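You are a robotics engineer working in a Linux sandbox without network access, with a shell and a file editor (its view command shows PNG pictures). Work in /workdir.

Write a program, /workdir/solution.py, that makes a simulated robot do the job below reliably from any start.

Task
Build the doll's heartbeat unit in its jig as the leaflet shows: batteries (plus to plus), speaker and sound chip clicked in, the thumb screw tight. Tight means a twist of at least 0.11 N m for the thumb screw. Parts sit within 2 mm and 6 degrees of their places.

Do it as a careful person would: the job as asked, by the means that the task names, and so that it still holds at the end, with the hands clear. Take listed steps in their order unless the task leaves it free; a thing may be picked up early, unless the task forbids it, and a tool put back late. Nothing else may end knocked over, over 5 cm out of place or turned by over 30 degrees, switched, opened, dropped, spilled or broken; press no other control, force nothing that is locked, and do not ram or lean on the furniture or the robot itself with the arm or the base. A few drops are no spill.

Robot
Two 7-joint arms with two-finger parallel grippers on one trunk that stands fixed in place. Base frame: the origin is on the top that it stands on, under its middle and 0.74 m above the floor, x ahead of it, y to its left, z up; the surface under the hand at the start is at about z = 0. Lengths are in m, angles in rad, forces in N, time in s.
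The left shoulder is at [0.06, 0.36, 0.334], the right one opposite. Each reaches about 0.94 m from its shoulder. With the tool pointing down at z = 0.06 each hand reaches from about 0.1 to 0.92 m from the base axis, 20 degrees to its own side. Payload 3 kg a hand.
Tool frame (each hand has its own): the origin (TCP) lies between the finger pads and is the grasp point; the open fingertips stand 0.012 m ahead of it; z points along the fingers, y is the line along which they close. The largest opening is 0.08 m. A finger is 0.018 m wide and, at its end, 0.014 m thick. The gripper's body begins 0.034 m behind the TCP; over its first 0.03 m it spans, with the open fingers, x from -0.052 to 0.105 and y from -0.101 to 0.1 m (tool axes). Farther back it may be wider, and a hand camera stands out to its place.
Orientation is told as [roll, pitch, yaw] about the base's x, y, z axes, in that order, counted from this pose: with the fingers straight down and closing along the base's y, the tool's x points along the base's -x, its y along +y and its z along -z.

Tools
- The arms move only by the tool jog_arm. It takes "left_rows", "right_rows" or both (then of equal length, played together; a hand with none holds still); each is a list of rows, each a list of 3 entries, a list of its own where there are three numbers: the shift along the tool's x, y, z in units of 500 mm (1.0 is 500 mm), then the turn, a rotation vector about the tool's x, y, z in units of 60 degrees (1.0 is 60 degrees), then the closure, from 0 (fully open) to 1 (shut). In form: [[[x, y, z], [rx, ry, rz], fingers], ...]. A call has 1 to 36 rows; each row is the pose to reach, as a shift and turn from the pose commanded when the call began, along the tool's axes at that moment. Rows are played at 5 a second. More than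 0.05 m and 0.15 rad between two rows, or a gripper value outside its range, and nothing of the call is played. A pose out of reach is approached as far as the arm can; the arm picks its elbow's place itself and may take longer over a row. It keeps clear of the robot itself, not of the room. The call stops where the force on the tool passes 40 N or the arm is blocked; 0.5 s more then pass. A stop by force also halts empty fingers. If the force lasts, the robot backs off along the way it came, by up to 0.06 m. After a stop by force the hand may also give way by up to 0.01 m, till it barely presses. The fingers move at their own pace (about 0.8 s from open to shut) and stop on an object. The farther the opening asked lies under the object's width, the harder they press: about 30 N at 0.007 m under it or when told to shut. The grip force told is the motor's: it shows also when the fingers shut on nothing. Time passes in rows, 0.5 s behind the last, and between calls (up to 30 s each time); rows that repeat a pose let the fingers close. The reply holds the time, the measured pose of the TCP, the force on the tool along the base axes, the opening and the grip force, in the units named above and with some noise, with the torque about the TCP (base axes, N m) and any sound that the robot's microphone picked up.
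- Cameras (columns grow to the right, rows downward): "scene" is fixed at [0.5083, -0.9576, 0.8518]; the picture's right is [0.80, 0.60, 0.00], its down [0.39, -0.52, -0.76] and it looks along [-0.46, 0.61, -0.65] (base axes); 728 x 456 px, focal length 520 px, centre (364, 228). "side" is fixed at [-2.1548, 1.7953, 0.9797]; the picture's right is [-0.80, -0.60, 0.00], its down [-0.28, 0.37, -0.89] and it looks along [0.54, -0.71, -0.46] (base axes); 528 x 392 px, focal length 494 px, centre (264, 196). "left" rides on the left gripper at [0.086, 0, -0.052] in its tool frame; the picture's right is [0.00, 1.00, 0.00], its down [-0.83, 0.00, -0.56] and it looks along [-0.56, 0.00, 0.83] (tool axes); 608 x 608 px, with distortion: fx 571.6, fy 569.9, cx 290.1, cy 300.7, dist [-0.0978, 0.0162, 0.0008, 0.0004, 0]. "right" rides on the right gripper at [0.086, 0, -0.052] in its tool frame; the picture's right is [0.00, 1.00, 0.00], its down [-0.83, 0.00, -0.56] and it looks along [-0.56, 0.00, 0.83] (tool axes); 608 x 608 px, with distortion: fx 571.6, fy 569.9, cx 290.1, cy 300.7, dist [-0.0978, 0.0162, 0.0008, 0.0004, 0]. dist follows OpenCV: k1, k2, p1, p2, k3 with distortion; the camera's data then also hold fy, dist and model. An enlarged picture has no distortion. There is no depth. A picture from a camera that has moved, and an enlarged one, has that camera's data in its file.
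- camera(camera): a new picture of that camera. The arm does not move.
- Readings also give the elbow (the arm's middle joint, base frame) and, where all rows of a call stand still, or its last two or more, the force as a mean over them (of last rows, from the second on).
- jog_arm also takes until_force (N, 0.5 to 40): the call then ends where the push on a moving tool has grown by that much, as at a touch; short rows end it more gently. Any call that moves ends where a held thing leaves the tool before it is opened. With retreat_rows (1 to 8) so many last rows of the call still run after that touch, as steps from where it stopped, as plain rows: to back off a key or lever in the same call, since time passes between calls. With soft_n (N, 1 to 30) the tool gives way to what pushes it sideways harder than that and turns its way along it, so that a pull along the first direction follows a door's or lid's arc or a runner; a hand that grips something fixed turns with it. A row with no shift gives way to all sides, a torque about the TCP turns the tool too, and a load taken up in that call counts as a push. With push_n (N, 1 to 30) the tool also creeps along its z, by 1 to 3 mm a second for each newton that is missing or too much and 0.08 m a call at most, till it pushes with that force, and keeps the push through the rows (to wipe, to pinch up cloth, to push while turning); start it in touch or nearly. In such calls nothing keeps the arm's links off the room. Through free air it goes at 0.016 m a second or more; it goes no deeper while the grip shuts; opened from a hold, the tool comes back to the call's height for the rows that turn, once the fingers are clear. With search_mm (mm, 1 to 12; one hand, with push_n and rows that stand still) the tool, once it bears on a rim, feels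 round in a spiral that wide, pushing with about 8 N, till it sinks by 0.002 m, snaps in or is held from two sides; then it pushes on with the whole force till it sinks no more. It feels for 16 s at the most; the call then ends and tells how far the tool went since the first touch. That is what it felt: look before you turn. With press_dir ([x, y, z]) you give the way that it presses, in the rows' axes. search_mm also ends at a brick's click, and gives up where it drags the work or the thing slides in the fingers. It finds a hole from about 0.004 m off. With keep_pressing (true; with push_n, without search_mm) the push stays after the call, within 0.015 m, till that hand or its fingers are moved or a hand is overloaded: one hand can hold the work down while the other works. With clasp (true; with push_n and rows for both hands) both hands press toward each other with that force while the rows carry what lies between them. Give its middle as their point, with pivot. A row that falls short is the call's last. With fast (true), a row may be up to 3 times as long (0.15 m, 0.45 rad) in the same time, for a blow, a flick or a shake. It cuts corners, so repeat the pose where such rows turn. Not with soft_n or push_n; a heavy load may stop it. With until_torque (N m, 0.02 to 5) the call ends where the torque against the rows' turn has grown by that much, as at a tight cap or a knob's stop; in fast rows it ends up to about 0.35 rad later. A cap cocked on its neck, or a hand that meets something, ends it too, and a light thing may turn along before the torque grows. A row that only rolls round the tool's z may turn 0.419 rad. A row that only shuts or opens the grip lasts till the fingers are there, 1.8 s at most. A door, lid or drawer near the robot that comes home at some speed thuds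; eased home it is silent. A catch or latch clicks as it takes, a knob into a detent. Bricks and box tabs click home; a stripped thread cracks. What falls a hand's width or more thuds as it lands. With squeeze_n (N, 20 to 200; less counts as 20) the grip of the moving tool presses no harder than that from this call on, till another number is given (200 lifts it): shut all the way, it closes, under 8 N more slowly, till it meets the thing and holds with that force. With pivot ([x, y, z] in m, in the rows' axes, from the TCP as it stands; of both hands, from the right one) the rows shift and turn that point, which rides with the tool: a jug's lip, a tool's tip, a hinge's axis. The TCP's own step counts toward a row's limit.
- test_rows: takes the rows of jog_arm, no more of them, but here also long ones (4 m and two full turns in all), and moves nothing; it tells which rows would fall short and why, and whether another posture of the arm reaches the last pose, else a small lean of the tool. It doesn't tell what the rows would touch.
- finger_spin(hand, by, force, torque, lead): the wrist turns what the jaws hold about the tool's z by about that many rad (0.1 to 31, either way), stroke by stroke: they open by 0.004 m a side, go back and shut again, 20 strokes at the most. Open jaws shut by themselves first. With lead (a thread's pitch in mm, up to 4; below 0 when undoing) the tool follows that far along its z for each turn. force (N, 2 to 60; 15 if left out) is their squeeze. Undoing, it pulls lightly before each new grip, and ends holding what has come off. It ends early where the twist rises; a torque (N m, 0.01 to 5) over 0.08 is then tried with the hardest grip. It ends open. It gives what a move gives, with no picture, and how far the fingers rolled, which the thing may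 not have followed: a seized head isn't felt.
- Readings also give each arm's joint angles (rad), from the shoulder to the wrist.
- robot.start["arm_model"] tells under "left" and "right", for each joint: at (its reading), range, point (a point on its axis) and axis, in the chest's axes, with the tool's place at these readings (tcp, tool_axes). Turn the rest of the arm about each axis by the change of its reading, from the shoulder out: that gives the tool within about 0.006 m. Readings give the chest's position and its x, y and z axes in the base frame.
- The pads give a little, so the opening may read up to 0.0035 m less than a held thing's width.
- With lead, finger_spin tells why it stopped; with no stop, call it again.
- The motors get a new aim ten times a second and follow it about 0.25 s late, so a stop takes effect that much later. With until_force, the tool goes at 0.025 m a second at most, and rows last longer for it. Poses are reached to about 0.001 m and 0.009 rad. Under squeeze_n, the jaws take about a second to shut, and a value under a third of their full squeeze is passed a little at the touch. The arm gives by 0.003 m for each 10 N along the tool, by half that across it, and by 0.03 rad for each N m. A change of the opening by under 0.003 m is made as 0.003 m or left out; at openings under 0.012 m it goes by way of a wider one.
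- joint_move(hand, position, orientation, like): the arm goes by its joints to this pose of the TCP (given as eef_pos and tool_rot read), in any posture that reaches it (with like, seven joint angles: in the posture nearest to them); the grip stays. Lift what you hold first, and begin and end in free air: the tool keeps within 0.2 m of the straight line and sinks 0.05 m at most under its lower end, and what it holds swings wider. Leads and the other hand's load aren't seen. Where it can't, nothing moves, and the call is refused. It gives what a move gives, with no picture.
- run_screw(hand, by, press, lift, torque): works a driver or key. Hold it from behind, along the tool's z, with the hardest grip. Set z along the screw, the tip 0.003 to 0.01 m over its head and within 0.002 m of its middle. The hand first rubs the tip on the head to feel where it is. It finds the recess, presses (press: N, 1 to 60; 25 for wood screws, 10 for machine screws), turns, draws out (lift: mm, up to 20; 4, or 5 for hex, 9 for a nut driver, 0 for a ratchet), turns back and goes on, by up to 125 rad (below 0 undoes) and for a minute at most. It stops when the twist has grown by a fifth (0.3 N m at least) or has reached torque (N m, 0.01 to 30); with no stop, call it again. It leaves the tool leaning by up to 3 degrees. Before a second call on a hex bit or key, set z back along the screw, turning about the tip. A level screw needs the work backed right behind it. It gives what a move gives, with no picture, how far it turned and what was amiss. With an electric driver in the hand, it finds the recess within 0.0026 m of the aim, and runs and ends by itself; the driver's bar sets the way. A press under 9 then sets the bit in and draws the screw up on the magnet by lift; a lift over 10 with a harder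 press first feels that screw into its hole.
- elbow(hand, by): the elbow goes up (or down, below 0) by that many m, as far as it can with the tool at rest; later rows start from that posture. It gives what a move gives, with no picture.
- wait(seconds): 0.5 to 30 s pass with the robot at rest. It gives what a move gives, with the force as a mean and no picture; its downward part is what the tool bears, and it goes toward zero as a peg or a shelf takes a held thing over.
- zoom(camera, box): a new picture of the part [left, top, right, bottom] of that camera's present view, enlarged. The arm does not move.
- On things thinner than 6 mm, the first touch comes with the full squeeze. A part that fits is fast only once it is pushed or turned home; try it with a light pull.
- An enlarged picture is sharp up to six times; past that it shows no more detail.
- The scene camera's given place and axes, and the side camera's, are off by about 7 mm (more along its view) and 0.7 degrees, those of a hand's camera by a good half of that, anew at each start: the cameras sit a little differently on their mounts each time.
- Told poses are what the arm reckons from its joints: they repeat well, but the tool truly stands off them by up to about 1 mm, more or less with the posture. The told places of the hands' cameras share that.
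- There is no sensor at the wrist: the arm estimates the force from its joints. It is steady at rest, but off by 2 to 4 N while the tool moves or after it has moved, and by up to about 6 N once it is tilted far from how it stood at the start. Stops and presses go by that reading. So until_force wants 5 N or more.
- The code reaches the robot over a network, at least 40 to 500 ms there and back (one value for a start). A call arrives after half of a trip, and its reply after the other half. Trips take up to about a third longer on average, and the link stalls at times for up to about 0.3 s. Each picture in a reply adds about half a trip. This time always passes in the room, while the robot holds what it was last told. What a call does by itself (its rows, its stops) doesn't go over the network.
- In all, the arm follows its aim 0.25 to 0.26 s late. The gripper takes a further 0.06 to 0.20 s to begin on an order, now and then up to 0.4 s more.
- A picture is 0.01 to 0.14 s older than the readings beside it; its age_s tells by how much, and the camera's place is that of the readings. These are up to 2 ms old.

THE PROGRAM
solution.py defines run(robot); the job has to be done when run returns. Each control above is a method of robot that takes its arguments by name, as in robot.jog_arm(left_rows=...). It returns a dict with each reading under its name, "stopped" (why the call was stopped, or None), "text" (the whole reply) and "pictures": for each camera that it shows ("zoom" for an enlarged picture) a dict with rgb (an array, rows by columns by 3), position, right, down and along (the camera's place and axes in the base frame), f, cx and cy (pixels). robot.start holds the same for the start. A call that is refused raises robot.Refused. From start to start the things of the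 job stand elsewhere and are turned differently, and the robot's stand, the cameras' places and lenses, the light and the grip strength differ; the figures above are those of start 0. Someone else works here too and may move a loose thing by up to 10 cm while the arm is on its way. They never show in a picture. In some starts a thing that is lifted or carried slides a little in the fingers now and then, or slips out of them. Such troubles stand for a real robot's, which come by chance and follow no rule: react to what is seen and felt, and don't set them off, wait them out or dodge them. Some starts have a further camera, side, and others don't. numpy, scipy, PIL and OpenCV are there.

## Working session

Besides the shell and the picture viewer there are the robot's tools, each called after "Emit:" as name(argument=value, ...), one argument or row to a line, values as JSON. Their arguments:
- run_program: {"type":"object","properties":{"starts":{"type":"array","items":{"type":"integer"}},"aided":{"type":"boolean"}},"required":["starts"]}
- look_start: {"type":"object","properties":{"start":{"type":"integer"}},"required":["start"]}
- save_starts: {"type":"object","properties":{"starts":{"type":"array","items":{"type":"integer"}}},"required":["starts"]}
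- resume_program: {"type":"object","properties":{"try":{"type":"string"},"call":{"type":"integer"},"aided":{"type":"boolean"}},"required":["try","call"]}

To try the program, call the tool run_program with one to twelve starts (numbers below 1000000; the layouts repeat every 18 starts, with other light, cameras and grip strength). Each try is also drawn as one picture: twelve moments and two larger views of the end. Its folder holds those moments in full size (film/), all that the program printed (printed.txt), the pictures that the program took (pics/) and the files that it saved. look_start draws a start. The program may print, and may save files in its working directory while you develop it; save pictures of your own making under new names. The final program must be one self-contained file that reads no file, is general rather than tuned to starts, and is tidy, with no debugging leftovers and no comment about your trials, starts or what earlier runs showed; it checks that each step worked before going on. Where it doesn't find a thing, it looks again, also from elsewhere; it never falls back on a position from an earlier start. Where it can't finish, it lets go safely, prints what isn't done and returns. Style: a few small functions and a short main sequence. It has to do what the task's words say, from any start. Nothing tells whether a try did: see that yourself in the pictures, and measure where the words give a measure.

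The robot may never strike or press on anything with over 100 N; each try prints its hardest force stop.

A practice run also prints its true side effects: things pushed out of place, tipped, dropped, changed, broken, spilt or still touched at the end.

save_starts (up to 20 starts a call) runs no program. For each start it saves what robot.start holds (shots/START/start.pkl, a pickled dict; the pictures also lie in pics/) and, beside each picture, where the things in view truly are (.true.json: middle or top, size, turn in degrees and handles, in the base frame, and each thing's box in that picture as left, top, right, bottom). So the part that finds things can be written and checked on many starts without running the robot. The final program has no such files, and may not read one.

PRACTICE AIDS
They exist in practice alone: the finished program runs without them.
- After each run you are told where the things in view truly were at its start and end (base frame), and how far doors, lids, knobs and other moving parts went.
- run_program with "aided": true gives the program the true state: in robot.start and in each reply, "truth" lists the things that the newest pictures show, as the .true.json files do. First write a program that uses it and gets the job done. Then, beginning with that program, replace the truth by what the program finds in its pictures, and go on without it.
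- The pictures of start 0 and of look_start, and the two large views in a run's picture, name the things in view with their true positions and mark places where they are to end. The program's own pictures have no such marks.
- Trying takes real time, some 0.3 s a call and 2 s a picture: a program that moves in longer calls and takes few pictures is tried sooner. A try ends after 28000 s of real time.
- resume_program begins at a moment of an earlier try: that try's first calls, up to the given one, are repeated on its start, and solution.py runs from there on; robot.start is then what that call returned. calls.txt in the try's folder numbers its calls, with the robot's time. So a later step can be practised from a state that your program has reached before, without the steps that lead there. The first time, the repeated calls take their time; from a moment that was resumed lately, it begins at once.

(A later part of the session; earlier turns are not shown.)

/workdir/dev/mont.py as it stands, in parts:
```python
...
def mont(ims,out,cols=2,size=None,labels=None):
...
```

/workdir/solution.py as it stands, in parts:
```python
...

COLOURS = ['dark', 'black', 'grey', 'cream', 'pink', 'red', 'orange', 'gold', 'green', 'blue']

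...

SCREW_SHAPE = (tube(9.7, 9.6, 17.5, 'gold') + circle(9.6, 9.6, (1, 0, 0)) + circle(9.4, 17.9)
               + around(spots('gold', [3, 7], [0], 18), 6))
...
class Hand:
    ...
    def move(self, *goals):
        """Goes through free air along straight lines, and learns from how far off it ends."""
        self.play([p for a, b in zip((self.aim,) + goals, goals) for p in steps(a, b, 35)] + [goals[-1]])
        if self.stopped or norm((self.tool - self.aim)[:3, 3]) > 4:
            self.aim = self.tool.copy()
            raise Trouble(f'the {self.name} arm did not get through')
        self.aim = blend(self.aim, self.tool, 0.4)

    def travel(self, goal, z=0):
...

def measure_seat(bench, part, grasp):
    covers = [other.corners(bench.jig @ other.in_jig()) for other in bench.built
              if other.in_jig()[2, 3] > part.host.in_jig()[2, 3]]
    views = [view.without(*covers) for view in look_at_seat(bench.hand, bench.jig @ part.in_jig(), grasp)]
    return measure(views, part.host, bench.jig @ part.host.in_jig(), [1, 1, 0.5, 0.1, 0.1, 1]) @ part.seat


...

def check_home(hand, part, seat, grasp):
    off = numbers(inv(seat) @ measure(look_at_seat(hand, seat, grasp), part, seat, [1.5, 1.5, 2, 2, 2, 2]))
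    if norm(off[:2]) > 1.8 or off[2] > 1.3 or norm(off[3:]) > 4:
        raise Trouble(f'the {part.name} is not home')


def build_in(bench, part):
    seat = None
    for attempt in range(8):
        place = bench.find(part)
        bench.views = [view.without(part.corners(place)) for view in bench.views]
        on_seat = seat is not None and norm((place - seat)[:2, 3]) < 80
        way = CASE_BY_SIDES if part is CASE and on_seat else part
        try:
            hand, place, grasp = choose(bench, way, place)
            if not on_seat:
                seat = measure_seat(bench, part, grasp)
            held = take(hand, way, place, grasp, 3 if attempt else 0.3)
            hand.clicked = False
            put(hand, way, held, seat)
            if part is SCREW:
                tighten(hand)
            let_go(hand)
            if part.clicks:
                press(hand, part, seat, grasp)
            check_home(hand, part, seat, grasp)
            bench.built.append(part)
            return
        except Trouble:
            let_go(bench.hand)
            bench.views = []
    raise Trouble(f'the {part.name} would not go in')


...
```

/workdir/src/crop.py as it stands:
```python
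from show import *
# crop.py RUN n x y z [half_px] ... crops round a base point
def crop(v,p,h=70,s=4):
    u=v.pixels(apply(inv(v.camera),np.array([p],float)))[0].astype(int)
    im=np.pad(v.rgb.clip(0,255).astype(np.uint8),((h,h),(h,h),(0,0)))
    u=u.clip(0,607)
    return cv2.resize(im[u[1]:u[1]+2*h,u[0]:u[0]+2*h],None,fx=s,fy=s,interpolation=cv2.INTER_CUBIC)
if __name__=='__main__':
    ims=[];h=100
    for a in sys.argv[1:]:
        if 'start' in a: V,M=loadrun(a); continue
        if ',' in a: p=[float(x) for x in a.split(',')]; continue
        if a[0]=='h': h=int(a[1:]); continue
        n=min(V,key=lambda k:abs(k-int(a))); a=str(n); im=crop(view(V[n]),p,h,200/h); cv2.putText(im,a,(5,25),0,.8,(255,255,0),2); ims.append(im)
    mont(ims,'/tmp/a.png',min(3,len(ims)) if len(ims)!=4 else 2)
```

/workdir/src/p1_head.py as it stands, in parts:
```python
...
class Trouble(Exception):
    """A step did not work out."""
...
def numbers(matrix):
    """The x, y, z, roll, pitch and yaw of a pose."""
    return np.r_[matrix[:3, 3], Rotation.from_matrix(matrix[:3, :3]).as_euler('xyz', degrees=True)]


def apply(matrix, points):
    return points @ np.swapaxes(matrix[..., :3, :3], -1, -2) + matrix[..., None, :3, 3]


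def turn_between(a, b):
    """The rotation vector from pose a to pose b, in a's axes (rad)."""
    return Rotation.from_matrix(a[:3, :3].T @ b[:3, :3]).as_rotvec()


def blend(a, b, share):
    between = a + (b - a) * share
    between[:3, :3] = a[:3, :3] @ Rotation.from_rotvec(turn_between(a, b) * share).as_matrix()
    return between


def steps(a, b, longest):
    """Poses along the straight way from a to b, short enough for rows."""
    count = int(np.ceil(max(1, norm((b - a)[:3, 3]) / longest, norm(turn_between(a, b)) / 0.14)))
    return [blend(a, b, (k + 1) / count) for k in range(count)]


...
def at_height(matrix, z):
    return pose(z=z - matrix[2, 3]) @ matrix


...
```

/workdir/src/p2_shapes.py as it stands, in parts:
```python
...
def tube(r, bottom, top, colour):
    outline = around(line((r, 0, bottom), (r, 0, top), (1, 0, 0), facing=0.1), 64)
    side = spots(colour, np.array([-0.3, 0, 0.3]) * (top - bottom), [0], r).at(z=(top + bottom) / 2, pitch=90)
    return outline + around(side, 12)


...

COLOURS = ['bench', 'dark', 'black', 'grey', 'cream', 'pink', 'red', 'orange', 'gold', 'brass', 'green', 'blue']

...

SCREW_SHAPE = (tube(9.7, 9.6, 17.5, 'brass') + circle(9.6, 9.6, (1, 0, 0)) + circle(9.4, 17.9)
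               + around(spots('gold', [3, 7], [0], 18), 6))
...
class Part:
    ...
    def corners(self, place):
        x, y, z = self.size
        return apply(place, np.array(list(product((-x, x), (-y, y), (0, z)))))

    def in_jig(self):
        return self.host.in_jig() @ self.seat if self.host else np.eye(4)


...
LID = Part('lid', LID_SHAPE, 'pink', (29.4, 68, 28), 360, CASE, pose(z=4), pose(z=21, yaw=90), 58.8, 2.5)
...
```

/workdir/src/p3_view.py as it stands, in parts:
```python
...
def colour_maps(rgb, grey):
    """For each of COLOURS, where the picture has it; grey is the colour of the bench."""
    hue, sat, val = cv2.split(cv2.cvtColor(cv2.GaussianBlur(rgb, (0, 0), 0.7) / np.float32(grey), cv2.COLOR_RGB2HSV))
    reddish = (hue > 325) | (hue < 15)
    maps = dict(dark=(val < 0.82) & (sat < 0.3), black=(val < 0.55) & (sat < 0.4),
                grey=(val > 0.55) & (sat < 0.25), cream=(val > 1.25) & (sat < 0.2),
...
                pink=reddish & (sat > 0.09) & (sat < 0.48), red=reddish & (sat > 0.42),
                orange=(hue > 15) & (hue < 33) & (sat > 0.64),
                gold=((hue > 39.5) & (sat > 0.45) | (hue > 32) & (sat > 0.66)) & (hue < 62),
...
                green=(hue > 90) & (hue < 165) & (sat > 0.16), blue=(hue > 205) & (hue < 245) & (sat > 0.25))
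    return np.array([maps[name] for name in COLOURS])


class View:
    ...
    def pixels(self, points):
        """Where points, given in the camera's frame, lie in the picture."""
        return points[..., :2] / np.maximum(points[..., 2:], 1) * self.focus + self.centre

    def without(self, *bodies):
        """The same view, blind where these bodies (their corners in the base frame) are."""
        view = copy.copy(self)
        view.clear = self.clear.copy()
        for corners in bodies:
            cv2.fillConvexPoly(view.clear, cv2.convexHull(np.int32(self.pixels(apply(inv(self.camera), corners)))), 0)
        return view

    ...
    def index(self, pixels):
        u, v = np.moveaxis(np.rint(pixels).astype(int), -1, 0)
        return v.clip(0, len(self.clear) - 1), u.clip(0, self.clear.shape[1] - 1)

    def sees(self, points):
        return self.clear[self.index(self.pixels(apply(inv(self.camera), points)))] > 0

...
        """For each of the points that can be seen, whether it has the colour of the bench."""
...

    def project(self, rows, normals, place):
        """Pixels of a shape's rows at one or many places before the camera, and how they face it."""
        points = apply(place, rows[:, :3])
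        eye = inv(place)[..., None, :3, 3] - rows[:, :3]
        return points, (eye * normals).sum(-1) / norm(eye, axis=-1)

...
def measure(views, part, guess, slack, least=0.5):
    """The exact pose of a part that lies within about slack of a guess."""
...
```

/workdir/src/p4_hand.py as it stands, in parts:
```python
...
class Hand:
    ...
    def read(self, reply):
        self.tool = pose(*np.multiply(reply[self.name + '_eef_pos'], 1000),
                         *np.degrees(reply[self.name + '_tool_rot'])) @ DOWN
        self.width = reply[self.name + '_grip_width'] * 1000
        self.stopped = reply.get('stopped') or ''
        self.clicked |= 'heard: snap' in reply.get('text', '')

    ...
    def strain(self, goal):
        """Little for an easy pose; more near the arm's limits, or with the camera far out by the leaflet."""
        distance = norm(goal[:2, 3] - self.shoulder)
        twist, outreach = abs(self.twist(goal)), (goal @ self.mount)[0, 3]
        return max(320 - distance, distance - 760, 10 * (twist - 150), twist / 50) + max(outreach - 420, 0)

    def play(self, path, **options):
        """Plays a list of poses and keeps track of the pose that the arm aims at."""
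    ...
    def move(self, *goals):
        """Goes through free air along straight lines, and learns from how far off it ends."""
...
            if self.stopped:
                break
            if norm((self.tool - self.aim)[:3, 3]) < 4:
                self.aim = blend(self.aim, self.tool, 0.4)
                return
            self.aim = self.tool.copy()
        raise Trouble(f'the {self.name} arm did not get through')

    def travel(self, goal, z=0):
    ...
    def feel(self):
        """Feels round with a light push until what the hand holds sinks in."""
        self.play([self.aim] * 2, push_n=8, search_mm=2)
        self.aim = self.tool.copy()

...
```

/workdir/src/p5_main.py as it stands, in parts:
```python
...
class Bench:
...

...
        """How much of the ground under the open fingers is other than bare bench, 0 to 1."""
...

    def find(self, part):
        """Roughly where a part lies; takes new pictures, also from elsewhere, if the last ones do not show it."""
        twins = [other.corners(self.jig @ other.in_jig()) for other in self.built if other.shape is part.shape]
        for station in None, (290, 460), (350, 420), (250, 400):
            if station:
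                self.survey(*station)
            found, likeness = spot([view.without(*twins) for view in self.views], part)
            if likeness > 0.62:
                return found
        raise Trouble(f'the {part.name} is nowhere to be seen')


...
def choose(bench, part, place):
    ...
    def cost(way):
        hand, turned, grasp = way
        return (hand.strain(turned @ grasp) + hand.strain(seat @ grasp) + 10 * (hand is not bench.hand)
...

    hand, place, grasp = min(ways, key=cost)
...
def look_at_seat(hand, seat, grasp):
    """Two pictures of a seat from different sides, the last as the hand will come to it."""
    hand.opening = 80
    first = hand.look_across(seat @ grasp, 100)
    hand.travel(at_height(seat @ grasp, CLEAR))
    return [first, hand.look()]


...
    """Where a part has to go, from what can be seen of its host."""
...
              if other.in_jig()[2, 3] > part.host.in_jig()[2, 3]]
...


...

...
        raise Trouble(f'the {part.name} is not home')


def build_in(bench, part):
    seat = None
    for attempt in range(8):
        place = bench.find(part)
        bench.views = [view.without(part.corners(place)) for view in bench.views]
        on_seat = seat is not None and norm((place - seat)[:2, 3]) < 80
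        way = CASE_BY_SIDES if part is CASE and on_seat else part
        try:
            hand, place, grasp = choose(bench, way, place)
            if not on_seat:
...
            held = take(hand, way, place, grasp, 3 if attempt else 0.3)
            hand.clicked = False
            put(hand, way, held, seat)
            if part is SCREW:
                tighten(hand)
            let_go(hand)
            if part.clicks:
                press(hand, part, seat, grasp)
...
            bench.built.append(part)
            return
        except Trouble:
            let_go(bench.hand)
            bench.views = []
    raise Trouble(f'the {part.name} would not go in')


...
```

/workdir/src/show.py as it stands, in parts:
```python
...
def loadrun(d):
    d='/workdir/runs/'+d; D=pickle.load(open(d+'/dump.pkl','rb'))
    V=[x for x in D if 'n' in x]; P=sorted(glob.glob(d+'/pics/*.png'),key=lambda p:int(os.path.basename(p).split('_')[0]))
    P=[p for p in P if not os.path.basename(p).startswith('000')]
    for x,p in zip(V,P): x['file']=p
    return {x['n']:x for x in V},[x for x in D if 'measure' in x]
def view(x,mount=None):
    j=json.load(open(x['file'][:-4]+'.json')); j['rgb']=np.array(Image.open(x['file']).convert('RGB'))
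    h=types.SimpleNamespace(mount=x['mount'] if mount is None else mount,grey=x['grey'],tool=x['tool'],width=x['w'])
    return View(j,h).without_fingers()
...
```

View /tmp/a.png

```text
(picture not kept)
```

```bash
cd /workdir
cd src; python - <<'E'
import re
s=open('p2_shapes.py').read()
s=s.replace("""SCREW_SHAPE = (tube(9.7, 9.6, 17.5, 'gold') + circle""","""SCREW_SHAPE = (tube(9.7, 9.6, 17.5, 'brass') + circle""")
s=s.replace("'orange', 'gold', 'green'","'orange', 'gold', 'brass', 'green'")
open('p2_shapes.py','w').write(s)
s=open('p3_view.py').read()
s=s.replace("""                green=(hue > 90)""","""                brass=(hue > 12) & (hue < 62) & (sat > 0.6),
                green=(hue > 90)""")
open('p3_view.py','w').write(s)
s=open('p4_hand.py').read()
s=s.replace("""        self.play([p for a, b in zip((self.aim,) + goals, goals) for p in steps(a, b, 35)] + [goals[-1]])
        if self.stopped or norm((self.tool - self.aim)[:3, 3]) > 4:
            self.aim = self.tool.copy()
            raise Trouble(f'the {self.name} arm did not get through')
        self.aim = blend(self.aim, self.tool, 0.4)
""","""        for way in goals, goals[-1:]:
            self.play([p for a, b in zip((self.aim,) + way, way) for p in steps(a, b, 35)] + [way[-1]])
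            if self.stopped:
                break
            if norm((self.tool - self.aim)[:3, 3]) < 4:
                self.aim = blend(self.aim, self.tool, 0.4)
                return
            self.aim = self.tool.copy()
        raise Trouble(f'the {self.name} arm did not get through')
""")
open('p4_hand.py','w').write(s)
s=open('p5_main.py').read()
s=s.replace("""        return (hand.strain(turned @ grasp) + hand.strain(seat @ grasp) + 10 * (hand is not bench.hand)
                + 3 * norm(turn_between(turned, seat)))
""","""        return (hand.strain(turned @ grasp) + hand.strain(seat @ grasp) + 10 * (hand is not bench.hand)
                + 3 * norm(turn_between(turned, seat)) + 200 * bench.clutter(turned @ grasp, part.width))
""")
s=s.replace("""    def find(self, part):""","""    def clutter(self, tool, width):
        \"\"\"How much of the ground under the open fingers is other than bare bench, 0 to 1.\"\"\"
        prints = [(x, side * (width / 2 + y), 0) for x in (-11, 0, 11) for y in (7, 15, 23) for side in (1, -1)]
        points = apply(at_height(tool, 4), np.array(prints))
        return np.mean([not bare for view in self.views for bare in view.bare(points)] or 0)

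    def find(self, part):""")
s=s.replace("""def measure_seat(bench, part, grasp):
    covers = [other.corners(bench.jig @ other.in_jig()) for other in bench.built
              if other.in_jig()[2, 3] > part.host.in_jig()[2, 3]]
    views = [view.without(*covers) for view in look_at_seat(bench.hand, bench.jig @ part.in_jig(), grasp)]
    return measure(views, part.host, bench.jig @ part.host.in_jig(), [1, 1, 0.5, 0.1, 0.1, 1]) @ part.seat
""","""def measure_seat(bench, part, views, *present):
    \"\"\"Where a part has to go, from what can be seen of its host.\"\"\"
    covers = [other.corners(bench.jig @ other.in_jig()) for other in (*bench.built, *present)
              if other.in_jig()[2, 3] > part.host.in_jig()[2, 3]]
    views = [view.without(*covers) for view in views]
    return measure(views, part.host, bench.jig @ part.host.in_jig(), [1, 1, 0.5, 0.1, 0.1, 1], 0.4) @ part.seat
""")
s=s.replace("""def check_home(hand, part, seat, grasp):
    off = numbers(inv(seat) @ measure(look_at_seat(hand, seat, grasp), part, seat, [1.5, 1.5, 2, 2, 2, 2]))
    if norm(off[:2]) > 1.8 or off[2] > 1.3 or norm(off[3:]) > 4:
""","""def check_home(bench, part, grasp):
    views = look_at_seat(bench.hand, bench.jig @ part.in_jig(), grasp)
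    seat = measure_seat(bench, part, views, part) if part is not LID else bench.jig @ part.in_jig()
    off = numbers(inv(seat) @ measure(views, part, seat, [1.5, 1.5, 2, 2, 2, 2], 0.4))
    if norm(off[:2]) > 2 + (part is LID) or off[2] > 1.5 or norm(off[3:]) > 4 or part.clicks and not bench.hand.clicked:
""")
s=s.replace("seat = measure_seat(bench, part, grasp)","seat = measure_seat(bench, part, look_at_seat(hand, bench.jig @ part.in_jig(), grasp))")
s=s.replace("check_home(hand, part, seat, grasp)","check_home(bench, part, grasp)")
open('p5_main.py','w').write(s)
s=open('p3_view.py').read()
s=s.replace("""    def project(self, rows""","""    def bare(self, points):
        \"\"\"For each of the points that can be seen, whether it has the colour of the bench.\"\"\"
        at = self.index(self.pixels(apply(inv(self.camera), points[self.sees(points)])))
        return self.colours[COLOURS.index('bench')][at]

    def project(self, rows""")
s=s.replace("""                pink=reddish""","""                bench=(val > 0.72) & (val < 1.3) & (sat < 0.12),
                pink=reddish""")
open('p3_view.py','w').write(s)
s=open('p2_shapes.py').read()
s=s.replace("COLOURS = ['dark'","COLOURS = ['bench', 'dark'")
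open('p2_shapes.py','w').write(s)
E
cat > t8.py <<'E'
from show import *
ims=[]
for r in sys.argv[1:]:
    V,M=loadrun(r); n=sorted(V)[0]; v=view(V[n]); im=v.rgb.clip(0,255).astype(np.uint8)
    b=v.colours[COLOURS.index('bench')]; im[b]=im[b]*[.6,1,.6]; ims.append(cv2.resize(im,(420,420)))
mont(ims,'/tmp/a.png',3)
E
OMP_NUM_THREADS=1 python t8.py 022_start{1,2,3,7,9,39}
```

```text
(no output)
```

View /tmp/a.png

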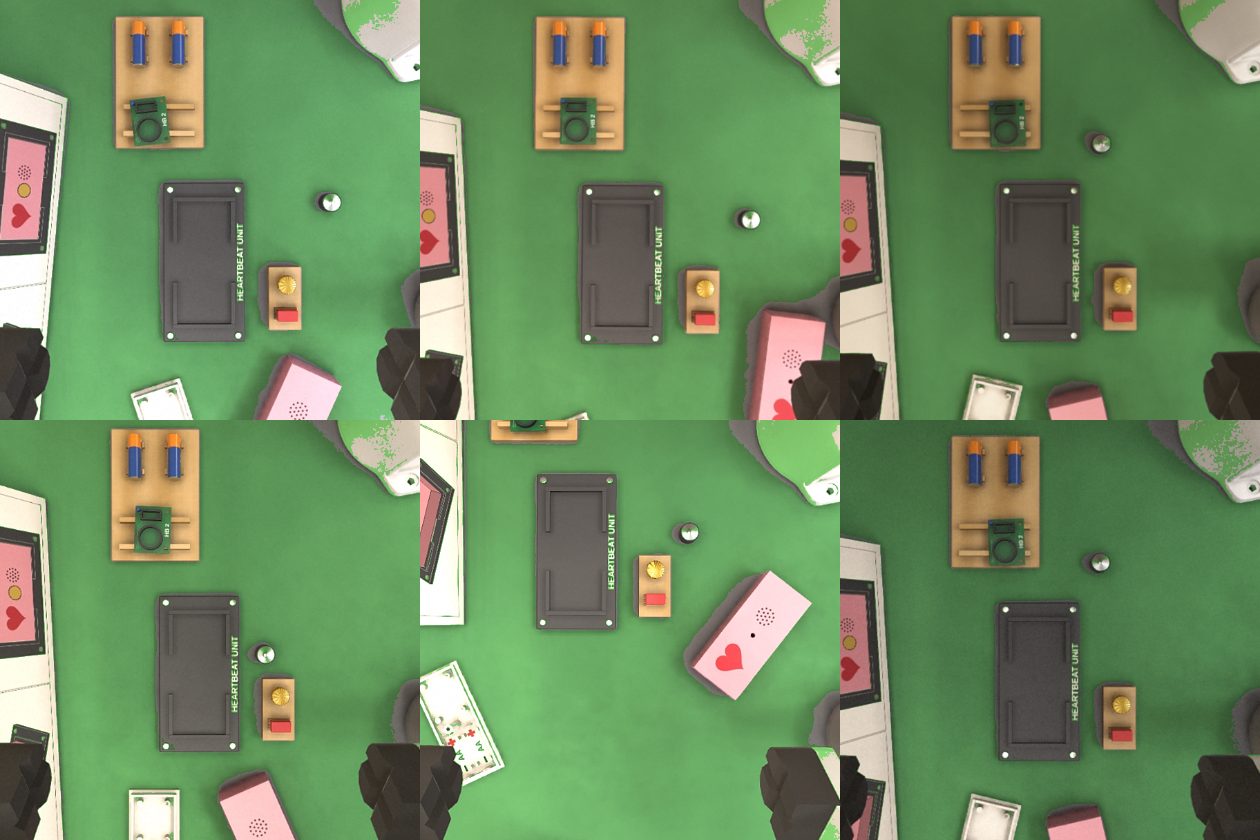

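```bash
cd /workdir/src; ./build hook.py
```

```text
855 ../solution.py
```

Emit:
run_program(
  starts=[4,5,6,7,8,10,11,12,13,14,15,16],
  aided=true,
)

```text
start 4: the program ran to its end; ended at 700 s after 291 calls; force stops 0; side effects: none; picture: runs/023_start4/film.png
truly, at the start (base frame, m): heartbeat case middle [0.361, 0.168, 0.014], turned -86.0 degrees; circuit board middle [0.353, -0.222, 0.018], turned -94.0 degrees; heartbeat lid middle [0.183, 0.101, 0.014], turned -84.0 degrees; battery middle [0.318, -0.305, 0.013], turned -90.0 degrees; battery middle [0.362, -0.305, 0.013], turned -90.0 degrees; speaker middle [0.183, -0.112, 0.007], turned -111.0 degrees; leaflet middle [0.555, 0.013, 0.133], turned -97.0 degrees; hollow doll leg middle [0.309, 0.312, 0.016], turned -90.0 degrees
truly, at the end (base frame, m): heartbeat case middle [0.29, -0.06, 0.022], turned -90.0 degrees; circuit board middle [0.29, -0.094, 0.022], turned -90.0 degrees; heartbeat lid middle [0.29, -0.06, 0.026], turned -90.0 degrees; battery middle [0.302, -0.026, 0.019], turned -90.0 degrees; battery middle [0.277, -0.027, 0.019], turned -90.0 degrees; speaker middle [0.292, -0.085, 0.028], turned -110.0 degrees; sound chip middle [0.292, -0.11, 0.028], turned -89.0 degrees; thumb screw middle [0.29, -0.06, 0.042], turned -110.0 degrees; leaflet middle [0.555, 0.013, 0.133], turned -97.0 degrees; leaflet middle [0.569, 0.66, 0.133], turned -90.0 degrees; hollow doll leg middle [0.309, 0.312, 0.016], turned -90.0 degrees; hollow doll arm middle [0.31, 0.915, 0.016], turned -90.0 degrees; hollow doll head middle [0.31, 0.395, 0.031], turned -90.0 degrees

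start 5: the program ran to its end; ended at 615 s after 299 calls; force stops 1, the hardest at 40 N; side effects: none; picture: runs/023_start5/film.png
truly, at the start (base frame, m): heartbeat case middle [0.368, 0.128, 0.014], turned -96.0 degrees; circuit board middle [0.34, -0.22, 0.018], turned -90.0 degrees; heartbeat lid middle [0.217, 0.145, 0.014], turned -92.0 degrees; battery middle [0.318, -0.305, 0.013], turned -90.0 degrees; battery middle [0.362, -0.305, 0.013], turned -90.0 degrees; speaker middle [0.178, -0.097, 0.007], turned -99.0 degrees; leaflet middle [0.554, -0.021, 0.133], turned -85.0 degrees; hollow doll leg middle [0.309, 0.312, 0.016], turned -90.0 degrees; hollow doll head middle [0.31, 0.395, 0.031], turned -90.0 degrees
truly, at the end (base frame, m): heartbeat case middle [0.29, -0.06, 0.022], turned -90.0 degrees; circuit board middle [0.34, -0.22, 0.018], turned -90.0 degrees; heartbeat lid middle [0.217, 0.145, 0.014], turned -92.0 degrees; battery middle [0.318, -0.305, 0.013], turned -90.0 degrees; battery middle [0.362, -0.305, 0.013], turned -90.0 degrees; speaker middle [0.178, -0.097, 0.007], turned -99.0 degrees; sound chip middle [0.2, -0.004, 0.019], turned -90.0 degrees; thumb screw middle [0.2, -0.037, 0.015], turned -90.0 degrees; leaflet middle [0.554, -0.021, 0.133], turned -85.0 degrees; leaflet middle [0.569, 0.66, 0.133], turned -90.0 degrees; hollow doll leg middle [0.309, 0.312, 0.016], turned -90.0 degrees; hollow doll arm middle [0.31, 0.915, 0.016], turned -90.0 degrees; hollow doll head middle [0.31, 0.395, 0.031], turned -90.0 degrees
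Stopped, as the case would not go in. Not built in: case, first battery, second battery, board, sound chip, speaker, lid, thumb screw

start 6: the program ran to its end; ended at 598 s after 297 calls; force stops 1, the hardest at 40 N; side effects: none; picture: runs/023_start6/film.png
truly, at the start (base frame, m): heartbeat case middle [0.324, 0.131, 0.014], turned -93.0 degrees; circuit board middle [0.34, -0.22, 0.018], turned -90.0 degrees; heartbeat lid middle [0.177, 0.139, 0.014], turned -81.0 degrees; battery middle [0.318, -0.305, 0.013], turned -90.0 degrees; battery middle [0.362, -0.305, 0.013], turned -90.0 degrees; speaker middle [0.225, -0.19, 0.007], turned -67.0 degrees; leaflet middle [0.558, -0.067, 0.133], turned -85.0 degrees; hollow doll leg middle [0.309, 0.312, 0.016], turned -90.0 degrees; hollow doll head middle [0.31, 0.395, 0.031], turned -90.0 degrees
truly, at the end (base frame, m): heartbeat case middle [0.29, -0.06, 0.022], turned -90.0 degrees; circuit board middle [0.34, -0.22, 0.018], turned -90.0 degrees; heartbeat lid middle [0.177, 0.139, 0.014], turned -81.0 degrees; battery middle [0.318, -0.305, 0.013], turned -90.0 degrees; battery middle [0.362, -0.305, 0.013], turned -90.0 degrees; speaker middle [0.225, -0.19, 0.007], turned -67.0 degrees; sound chip middle [0.2, -0.004, 0.019], turned -90.0 degrees; thumb screw middle [0.2, -0.037, 0.015], turned -90.0 degrees; leaflet middle [0.558, -0.067, 0.133], turned -85.0 degrees; leaflet middle [0.569, 0.66, 0.133], turned -90.0 degrees; hollow doll leg middle [0.309, 0.312, 0.016], turned -90.0 degrees; hollow doll head middle [0.31, 0.395, 0.031], turned -90.0 degrees
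Stopped, as the case would not go in. Not built in: case, first battery, second battery, board, sound chip, speaker, lid, thumb screw

start 7: the program ran to its end; ended at 1113 s after 452 calls; force stops 0; side effects: none; picture: runs/023_start7/film.png
truly, at the start (base frame, m): heartbeat case middle [0.342, 0.142, 0.014], turned -90.0 degrees; circuit board middle [0.342, -0.223, 0.018], turned -92.0 degrees; heartbeat lid middle [0.213, 0.128, 0.014], turned -66.0 degrees; battery middle [0.318, -0.305, 0.013], turned -90.0 degrees; battery middle [0.362, -0.305, 0.013], turned -90.0 degrees; speaker middle [0.215, -0.083, 0.007], turned -85.0 degrees; sound chip middle [0.2, -0.004, 0.019], turned -90.0 degrees; thumb screw middle [0.2, -0.037, 0.015], turned -90.0 degrees; leaflet middle [0.551, -0.046, 0.133], turned -87.0 degrees; hollow doll leg middle [0.309, 0.312, 0.016], turned -90.0 degrees
truly, at the end (base frame, m): heartbeat case middle [0.29, -0.06, 0.022], turned -90.0 degrees; circuit board middle [0.29, -0.094, 0.022], turned -89.0 degrees; heartbeat lid middle [0.29, -0.06, 0.026], turned -89.0 degrees; battery middle [0.277, -0.027, 0.019], turned -90.0 degrees; battery middle [0.302, -0.026, 0.019], turned -90.0 degrees; speaker middle [0.292, -0.084, 0.028], turned -56.0 degrees; sound chip middle [0.292, -0.109, 0.028], turned -89.0 degrees; thumb screw middle [0.29, -0.06, 0.042], turned -108.0 degrees; leaflet middle [0.551, -0.046, 0.133], turned -87.0 degrees; leaflet middle [0.569, 0.66, 0.133], turned -90.0 degrees; hollow doll leg middle [0.309, 0.312, 0.016], turned -90.0 degrees; hollow doll arm middle [0.31, 0.915, 0.016], turned -90.0 degrees; hollow doll head middle [0.31, 0.395, 0.031], turned -90.0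 degrees

start 8: the program ran to its end; ended at 679 s after 270 calls; force stops 0; side effects: none; picture: runs/023_start8/film.png
truly, at the start (base frame, m): heartbeat case middle [0.355, 0.148, 0.014], turned -84.0 degrees; circuit board middle [0.335, -0.224, 0.018], turned -86.0 degrees; heartbeat lid middle [0.244, 0.16, 0.014], turned -75.0 degrees; speaker middle [0.143, -0.087, 0.007], turned -120.0 degrees; leaflet middle [0.559, -0.148, 0.133], turned -95.0 degrees; hollow doll leg middle [0.309, 0.312, 0.016], turned -90.0 degrees; hollow doll head middle [0.31, 0.395, 0.031], turned -90.0 degrees
truly, at the end (base frame, m): heartbeat case middle [0.29, -0.06, 0.022], turned -90.0 degrees; circuit board middle [0.291, -0.094, 0.022], turned -90.0 degrees; heartbeat lid middle [0.29, -0.06, 0.026], turned -90.0 degrees; battery middle [0.302, -0.027, 0.019], turned -90.0 degrees; battery middle [0.277, -0.027, 0.019], turned -90.0 degrees; speaker middle [0.293, -0.084, 0.028], turned -119.0 degrees; sound chip middle [0.293, -0.109, 0.028], turned -90.0 degrees; thumb screw middle [0.29, -0.06, 0.042], turned -108.0 degrees; leaflet middle [0.559, -0.148, 0.133], turned -95.0 degrees; yellow weight middle [0.228, 0.54, 0.016], turned -90.0 degrees; leaflet middle [0.569, 0.66, 0.133], turned -90.0 degrees; yellow plug middle [0.172, 0.526, 0.01], turned -90.0 degrees; hollow doll leg middle [0.309, 0.312, 0.016], turned -90.0 degrees; hollow doll arm middle [0.31, 0.915, 0.016], turned -90.0 degrees; hollow doll head middle [0.31, 0.395, 0.031], turned -90.0 degrees

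start 10: the program ran to its end; ended at 673 s after 231 calls; force stops 1, the hardest at 40 N; side effects: none; picture: runs/023_start10/film.png
truly, at the start (base frame, m): heartbeat case middle [0.343, 0.144, 0.014], turned -116.0 degrees; circuit board middle [0.34, -0.22, 0.018], turned -90.0 degrees; heartbeat lid middle [0.16, 0.133, 0.014], turned -95.0 degrees; battery middle [0.318, -0.305, 0.013], turned -90.0 degrees; battery middle [0.362, -0.305, 0.013], turned -90.0 degrees; speaker middle [0.189, -0.144, 0.007], turned -63.0 degrees; sound chip middle [0.2, -0.004, 0.019], turned -90.0 degrees; thumb screw middle [0.2, -0.037, 0.015], turned -90.0 degrees; leaflet middle [0.554, 0.079, 0.133], turned -92.0 degrees; hollow doll leg middle [0.309, 0.312, 0.016], turned -90.0 degrees; hollow doll head middle [0.31, 0.395, 0.031], turned -90.0 degrees
truly, at the end (base frame, m): heartbeat case middle [0.29, -0.06, 0.022], turned -90.0 degrees; circuit board middle [0.29, -0.094, 0.022], turned -89.0 degrees; heartbeat lid middle [0.29, -0.06, 0.026], turned -90.0 degrees; battery middle [0.302, -0.026, 0.019], turned -89.0 degrees; battery middle [0.277, -0.027, 0.019], turned -91.0 degrees; speaker middle [0.292, -0.084, 0.028], turned -32.0 degrees; sound chip middle [0.293, -0.109, 0.028], turned -89.0 degrees; thumb screw middle [0.29, -0.06, 0.042], turned -107.0 degrees; leaflet middle [0.554, 0.079, 0.133], turned -92.0 degrees; leaflet middle [0.569, 0.66, 0.133], turned -90.0 degrees; hollow doll leg middle [0.309, 0.312, 0.016], turned -90.0 degrees; hollow doll head middle [0.31, 0.395, 0.031], turned -90.0 degrees

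start 11: the program ran to its end; ended at 734 s after 295 calls; force stops 0; side effects: none; picture: runs/023_start11/film.png
truly, at the start (base frame, m): heartbeat case middle [0.374, 0.129, 0.014], turned -75.0 degrees; circuit board middle [0.343, -0.217, 0.018], turned -88.0 degrees; heartbeat lid middle [0.176, 0.109, 0.014], turned -116.0 degrees; battery middle [0.318, -0.305, 0.013], turned -90.0 degrees; battery middle [0.362, -0.305, 0.013], turned -90.0 degrees; speaker middle [0.241, -0.184, 0.007], turned -70.0 degrees; sound chip middle [0.2, -0.004, 0.019], turned -90.0 degrees; thumb screw middle [0.2, -0.037, 0.015], turned -90.0 degrees; leaflet middle [0.563, 0.025, 0.133], turned -93.0 degrees; hollow doll leg middle [0.309, 0.312, 0.016], turned -90.0 degrees; hollow doll head middle [0.31, 0.395, 0.031], turned -90.0 degrees
truly, at the end (base frame, m): heartbeat case middle [0.29, -0.06, 0.022], turned -90.0 degrees; circuit board middle [0.291, -0.094, 0.022], turned -90.0 degrees; heartbeat lid middle [0.291, -0.061, 0.026], turned -90.0 degrees; battery middle [0.302, -0.027, 0.019], turned -90.0 degrees; battery middle [0.277, -0.027, 0.019], turned -89.0 degrees; speaker middle [0.292, -0.085, 0.028], turned -72.0 degrees; sound chip middle [0.293, -0.11, 0.028], turned -90.0 degrees; thumb screw middle [0.29, -0.06, 0.042], turned -106.0 degrees; leaflet middle [0.563, 0.025, 0.133], turned -93.0 degrees; leaflet middle [0.569, 0.66, 0.133], turned -90.0 degrees; hollow doll leg middle [0.309, 0.312, 0.016], turned -90.0 degrees; hollow doll head middle [0.31, 0.395, 0.031], turned -90.0 degrees

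start 12: the program ran to its end; ended at 662 s after 232 calls; force stops 0; side effects: none; picture: runs/023_start12/film.png
truly, at the start (base frame, m): heartbeat case middle [0.371, 0.123, 0.014], turned -100.0 degrees; circuit board middle [0.34, -0.22, 0.018], turned -90.0 degrees; heartbeat lid middle [0.263, 0.176, 0.014], turned -94.0 degrees; battery middle [0.318, -0.305, 0.013], turned -90.0 degrees; battery middle [0.362, -0.305, 0.013], turned -90.0 degrees; speaker middle [0.133, -0.064, 0.007], turned -57.0 degrees; sound chip middle [0.2, -0.004, 0.019], turned -90.0 degrees; thumb screw middle [0.2, -0.037, 0.015], turned -90.0 degrees; leaflet middle [0.546, -0.05, 0.133], turned -92.0 degrees; hollow doll leg middle [0.309, 0.312, 0.016], turned -90.0 degrees; hollow doll head middle [0.31, 0.395, 0.031], turned -90.0 degrees
truly, at the end (base frame, m): heartbeat case middle [0.29, -0.06, 0.022], turned -90.0 degrees; circuit board middle [0.291, -0.094, 0.022], turned -90.0 degrees; heartbeat lid middle [0.29, -0.061, 0.026], turned -90.0 degrees; battery middle [0.277, -0.027, 0.019], turned -90.0 degrees; battery middle [0.302, -0.026, 0.019], turned -89.0 degrees; speaker middle [0.293, -0.085, 0.028], turned -27.0 degrees; sound chip middle [0.293, -0.11, 0.028], turned -90.0 degrees; thumb screw middle [0.29, -0.06, 0.042], turned -109.0 degrees; leaflet middle [0.546, -0.05, 0.133], turned -92.0 degrees; leaflet middle [0.569, 0.66, 0.133], turned -90.0 degrees; hollow doll leg middle [0.309, 0.312, 0.016], turned -90.0 degrees; hollow doll head middle [0.31, 0.395, 0.031], turned -90.0 degrees

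start 13: the program ran to its end; ended at 633 s after 231 calls; force stops 0; side effects: none; picture: runs/023_start13/film.png
truly, at the start (base frame, m): heartbeat case middle [0.387, 0.136, 0.014], turned -59.0 degrees; circuit board middle [0.344, -0.222, 0.018], turned -88.0 degrees; heartbeat lid middle [0.222, 0.161, 0.014], turned -124.0 degrees; battery middle [0.318, -0.305, 0.013], turned -90.0 degrees; battery middle [0.362, -0.305, 0.013], turned -90.0 degrees; speaker middle [0.22, -0.199, 0.007], turned -74.0 degrees; sound chip middle [0.2, -0.004, 0.019], turned -90.0 degrees; thumb screw middle [0.2, -0.037, 0.015], turned -90.0 degrees; leaflet middle [0.569, -0.18, 0.133], turned -94.0 degrees; hollow doll leg middle [0.309, 0.312, 0.016], turned -90.0 degrees; hollow doll head middle [0.31, 0.395, 0.031], turned -90.0 degrees
truly, at the end (base frame, m): heartbeat case middle [0.29, -0.06, 0.022], turned -90.0 degrees; circuit board middle [0.291, -0.094, 0.022], turned -90.0 degrees; heartbeat lid middle [0.29, -0.06, 0.026], turned -90.0 degrees; battery middle [0.302, -0.027, 0.019], turned -90.0 degrees; battery middle [0.277, -0.027, 0.019], turned -91.0 degrees; speaker middle [0.293, -0.084, 0.028], turned -73.0 degrees; sound chip middle [0.293, -0.109, 0.028], turned -90.0 degrees; thumb screw middle [0.29, -0.06, 0.042], turned -139.0 degrees; leaflet middle [0.569, -0.18, 0.133], turned -94.0 degrees; yellow weight middle [0.228, 0.54, 0.016], turned -90.0 degrees; leaflet middle [0.569, 0.66, 0.133], turned -90.0 degrees; yellow plug middle [0.172, 0.526, 0.01], turned -90.0 degrees; hollow doll leg middle [0.309, 0.312, 0.016], turned -90.0 degrees; hollow doll head middle [0.31, 0.395, 0.031], turned -90.0 degrees

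start 14: the program ran to its end; ended at 627 s after 230 calls; force stops 0; side effects: none; picture: runs/023_start14/film.png
truly, at the start (base frame, m): heartbeat case middle [0.338, 0.171, 0.014], turned -84.0 degrees; circuit board middle [0.34, -0.22, 0.018], turned -90.0 degrees; heartbeat lid middle [0.146, 0.136, 0.014], turned -109.0 degrees; battery middle [0.318, -0.305, 0.013], turned -90.0 degrees; battery middle [0.362, -0.305, 0.013], turned -90.0 degrees; speaker middle [0.19, -0.145, 0.007], turned -52.0 degrees; sound chip middle [0.2, -0.004, 0.019], turned -90.0 degrees; thumb screw middle [0.2, -0.037, 0.015], turned -90.0 degrees; leaflet middle [0.546, 0.04, 0.133], turned -81.0 degrees; hollow doll leg middle [0.309, 0.312, 0.016], turned -90.0 degrees; hollow doll head middle [0.31, 0.395, 0.031], turned -90.0 degrees
truly, at the end (base frame, m): heartbeat case middle [0.29, -0.06, 0.022], turned -90.0 degrees; circuit board middle [0.291, -0.094, 0.022], turned -89.0 degrees; heartbeat lid middle [0.29, -0.06, 0.026], turned -89.0 degrees; battery middle [0.302, -0.027, 0.019], turned -90.0 degrees; battery middle [0.277, -0.027, 0.019], turned -90.0 degrees; speaker middle [0.292, -0.085, 0.028], turned -51.0 degrees; sound chip middle [0.293, -0.11, 0.028], turned -89.0 degrees; thumb screw middle [0.29, -0.06, 0.042], turned -109.0 degrees; leaflet middle [0.546, 0.04, 0.133], turned -81.0 degrees; leaflet middle [0.569, 0.66, 0.133], turned -90.0 degrees; hollow doll leg middle [0.309, 0.312, 0.016], turned -90.0 degrees; hollow doll head middle [0.31, 0.395, 0.031], turned -90.0 degrees

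start 15: the program ran to its end; ended at 587 s after 231 calls; force stops 1, the hardest at 52 N; side effects: none; picture: runs/023_start15/film.png
truly, at the start (base frame, m): heartbeat case middle [0.409, 0.127, 0.014], turned -112.0 degrees; circuit board middle [0.34, -0.22, 0.018], turned -90.0 degrees; heartbeat lid middle [0.241, 0.164, 0.014], turned -103.0 degrees; battery middle [0.318, -0.305, 0.013], turned -90.0 degrees; battery middle [0.362, -0.305, 0.013], turned -90.0 degrees; speaker middle [0.207, -0.113, 0.007], turned -60.0 degrees; leaflet middle [0.582, -0.102, 0.133], turned -89.0 degrees; hollow doll leg middle [0.309, 0.312, 0.016], turned -90.0 degrees
truly, at the end (base frame, m): heartbeat case middle [0.29, -0.06, 0.022], turned -90.0 degrees; circuit board middle [0.291, -0.094, 0.022], turned -89.0 degrees; heartbeat lid middle [0.291, -0.061, 0.026], turned -90.0 degrees; battery middle [0.302, -0.027, 0.019], turned -89.0 degrees; battery middle [0.277, -0.027, 0.019], turned -89.0 degrees; speaker middle [0.292, -0.084, 0.028], turned -89.0 degrees; sound chip middle [0.293, -0.109, 0.028], turned -89.0 degrees; thumb screw middle [0.29, -0.06, 0.042], turned -108.0 degrees; leaflet middle [0.582, -0.102, 0.133], turned -89.0 degrees; leaflet middle [0.569, 0.66, 0.133], turned -90.0 degrees; yellow plug middle [0.172, 0.526, 0.01], turned -90.0 degrees; hollow doll leg middle [0.309, 0.312, 0.016], turned -90.0 degrees; hollow doll arm middle [0.31, 0.915, 0.016], turned -90.0 degrees; hollow doll head middle [0.31, 0.395, 0.031], turned -90.0 degrees

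start 16: the program ran to its end; ended at 728 s after 270 calls; force stops 0; side effects: none; picture: runs/023_start16/film.png
truly, at the start (base frame, m): heartbeat case middle [0.345, 0.143, 0.014], turned -82.0 degrees; circuit board middle [0.331, -0.22, 0.018], turned -93.0 degrees; heartbeat lid middle [0.185, 0.111, 0.014], turned -95.0 degrees; battery middle [0.318, -0.305, 0.013], turned -90.0 degrees; battery middle [0.362, -0.305, 0.013], turned -90.0 degrees; speaker middle [0.192, -0.089, 0.007], turned -82.0 degrees; sound chip middle [0.2, -0.004, 0.019], turned -90.0 degrees; thumb screw middle [0.2, -0.037, 0.015], turned -90.0 degrees; leaflet middle [0.543, -0.177, 0.133], turned -92.0 degrees; hollow doll leg middle [0.309, 0.312, 0.016], turned -90.0 degrees; hollow doll head middle [0.31, 0.395, 0.031], turned -90.0 degrees
truly, at the end (base frame, m): heartbeat case middle [0.29, -0.06, 0.022], turned -90.0 degrees; circuit board middle [0.29, -0.094, 0.022], turned -90.0 degrees; heartbeat lid middle [0.29, -0.06, 0.026], turned -89.0 degrees; battery middle [0.277, -0.027, 0.019], turned -90.0 degrees; battery middle [0.302, -0.027, 0.019], turned -90.0 degrees; speaker middle [0.292, -0.084, 0.028], turned -80.0 degrees; sound chip middle [0.292, -0.109, 0.028], turned -89.0 degrees; thumb screw middle [0.29, -0.06, 0.042], turned -106.0 degrees; leaflet middle [0.543, -0.177, 0.133], turned -92.0 degrees; leaflet middle [0.569, 0.66, 0.133], turned -90.0 degrees; hollow doll leg middle [0.309, 0.312, 0.016], turned -90.0 degrees; hollow doll head middle [0.31, 0.395, 0.031], turned -90.0 degrees
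```

```bash
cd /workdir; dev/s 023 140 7
```

```text
== 023_start10: done 8 feel 0  673 231 END cpu 56
 252 103    STOP  row 19 (left hand): the force on the tool passed its limit at 40 N (the readings are from after the stop)
== 023_start11: done 8 feel 2  734 295 END cpu 70
 120  58 measure the jig is not where it should be 
 425 201 measure the speaker is not where it should be (170 -115 0-14 y19 t0)
== 023_start12: done 8 feel 2  662 232 END cpu 58
== 023_start13: done 8 feel 0  633 231 END cpu 57
== 023_start14: done 8 feel 0  627 230 END cpu 55
== 023_start15: done 8 feel 0  587 231 END cpu 54
 311 151    STOP  row 14 (left hand): the force on the tool passed its limit at 52 N (the readings are from after the stop)
== 023_start16: done 8 feel 2  728 270 END cpu 70
 135  58 check_home the case is not home (290 -61 8-40 y0 t2)
== 023_start4: done 8 feel 1  700 291 END cpu 71
 102  49    STOP  row 5 (left hand): the held thing left the tool
 102  49 move the left arm did not get through
 155  78    STOP  row 5 (right hand): the held thing left the tool
 155  78 move the right arm did not get through
== 023_start5: done 0 feel 3  615 299 END cpu 77
  97  45 measure the case is not where it should be (396 191 0-28 y-7 t0)
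 191  95 check_home the case is not home (292 -60 8-40 y0 t4)
 264 129 measure the jig is not where it should be 
 333 157    STOP  row 2 (right hand): the force on the tool passed its limit at 40 N (the readings are from after the stop)
 343 163 measure the jig is not where it should be 
 405 196 measure the jig is not where it should be 
 484 230 measure the jig is not where it should be 
== 023_start6: done 0 feel 4  598 297 END cpu 87
 120  58 measure the jig is not where it should be 
 186  92 measure the jig is not where it should be 
 246 125 measure the jig is not where it should be 
 309 158 measure the jig is not where it should be 
 381 192 measure the jig is not where it should be 
 452 226 measure the jig is not where it should be 
 521 260 measure the jig is not where it should be 
== 023_start7: done 8 feel 2 1112 452 END cpu 94
 133  58 measure the jig is not where it should be 
 205  92 measure the jig is not where it should be 
 276 126 measure the jig is not where it should be 
 342 159 measure the jig is not where it should be 
 512 233    STOP  row 4 (left hand): the held thing left the tool
 512 233 move the left arm did not get through
 728 331 measure the speaker is not where it should be (166 -107 0-14 y3 t0)
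== 023_start8: done 8 feel 1  679 270 END cpu 72
 121  58 measure the jig is not where it should be 
```

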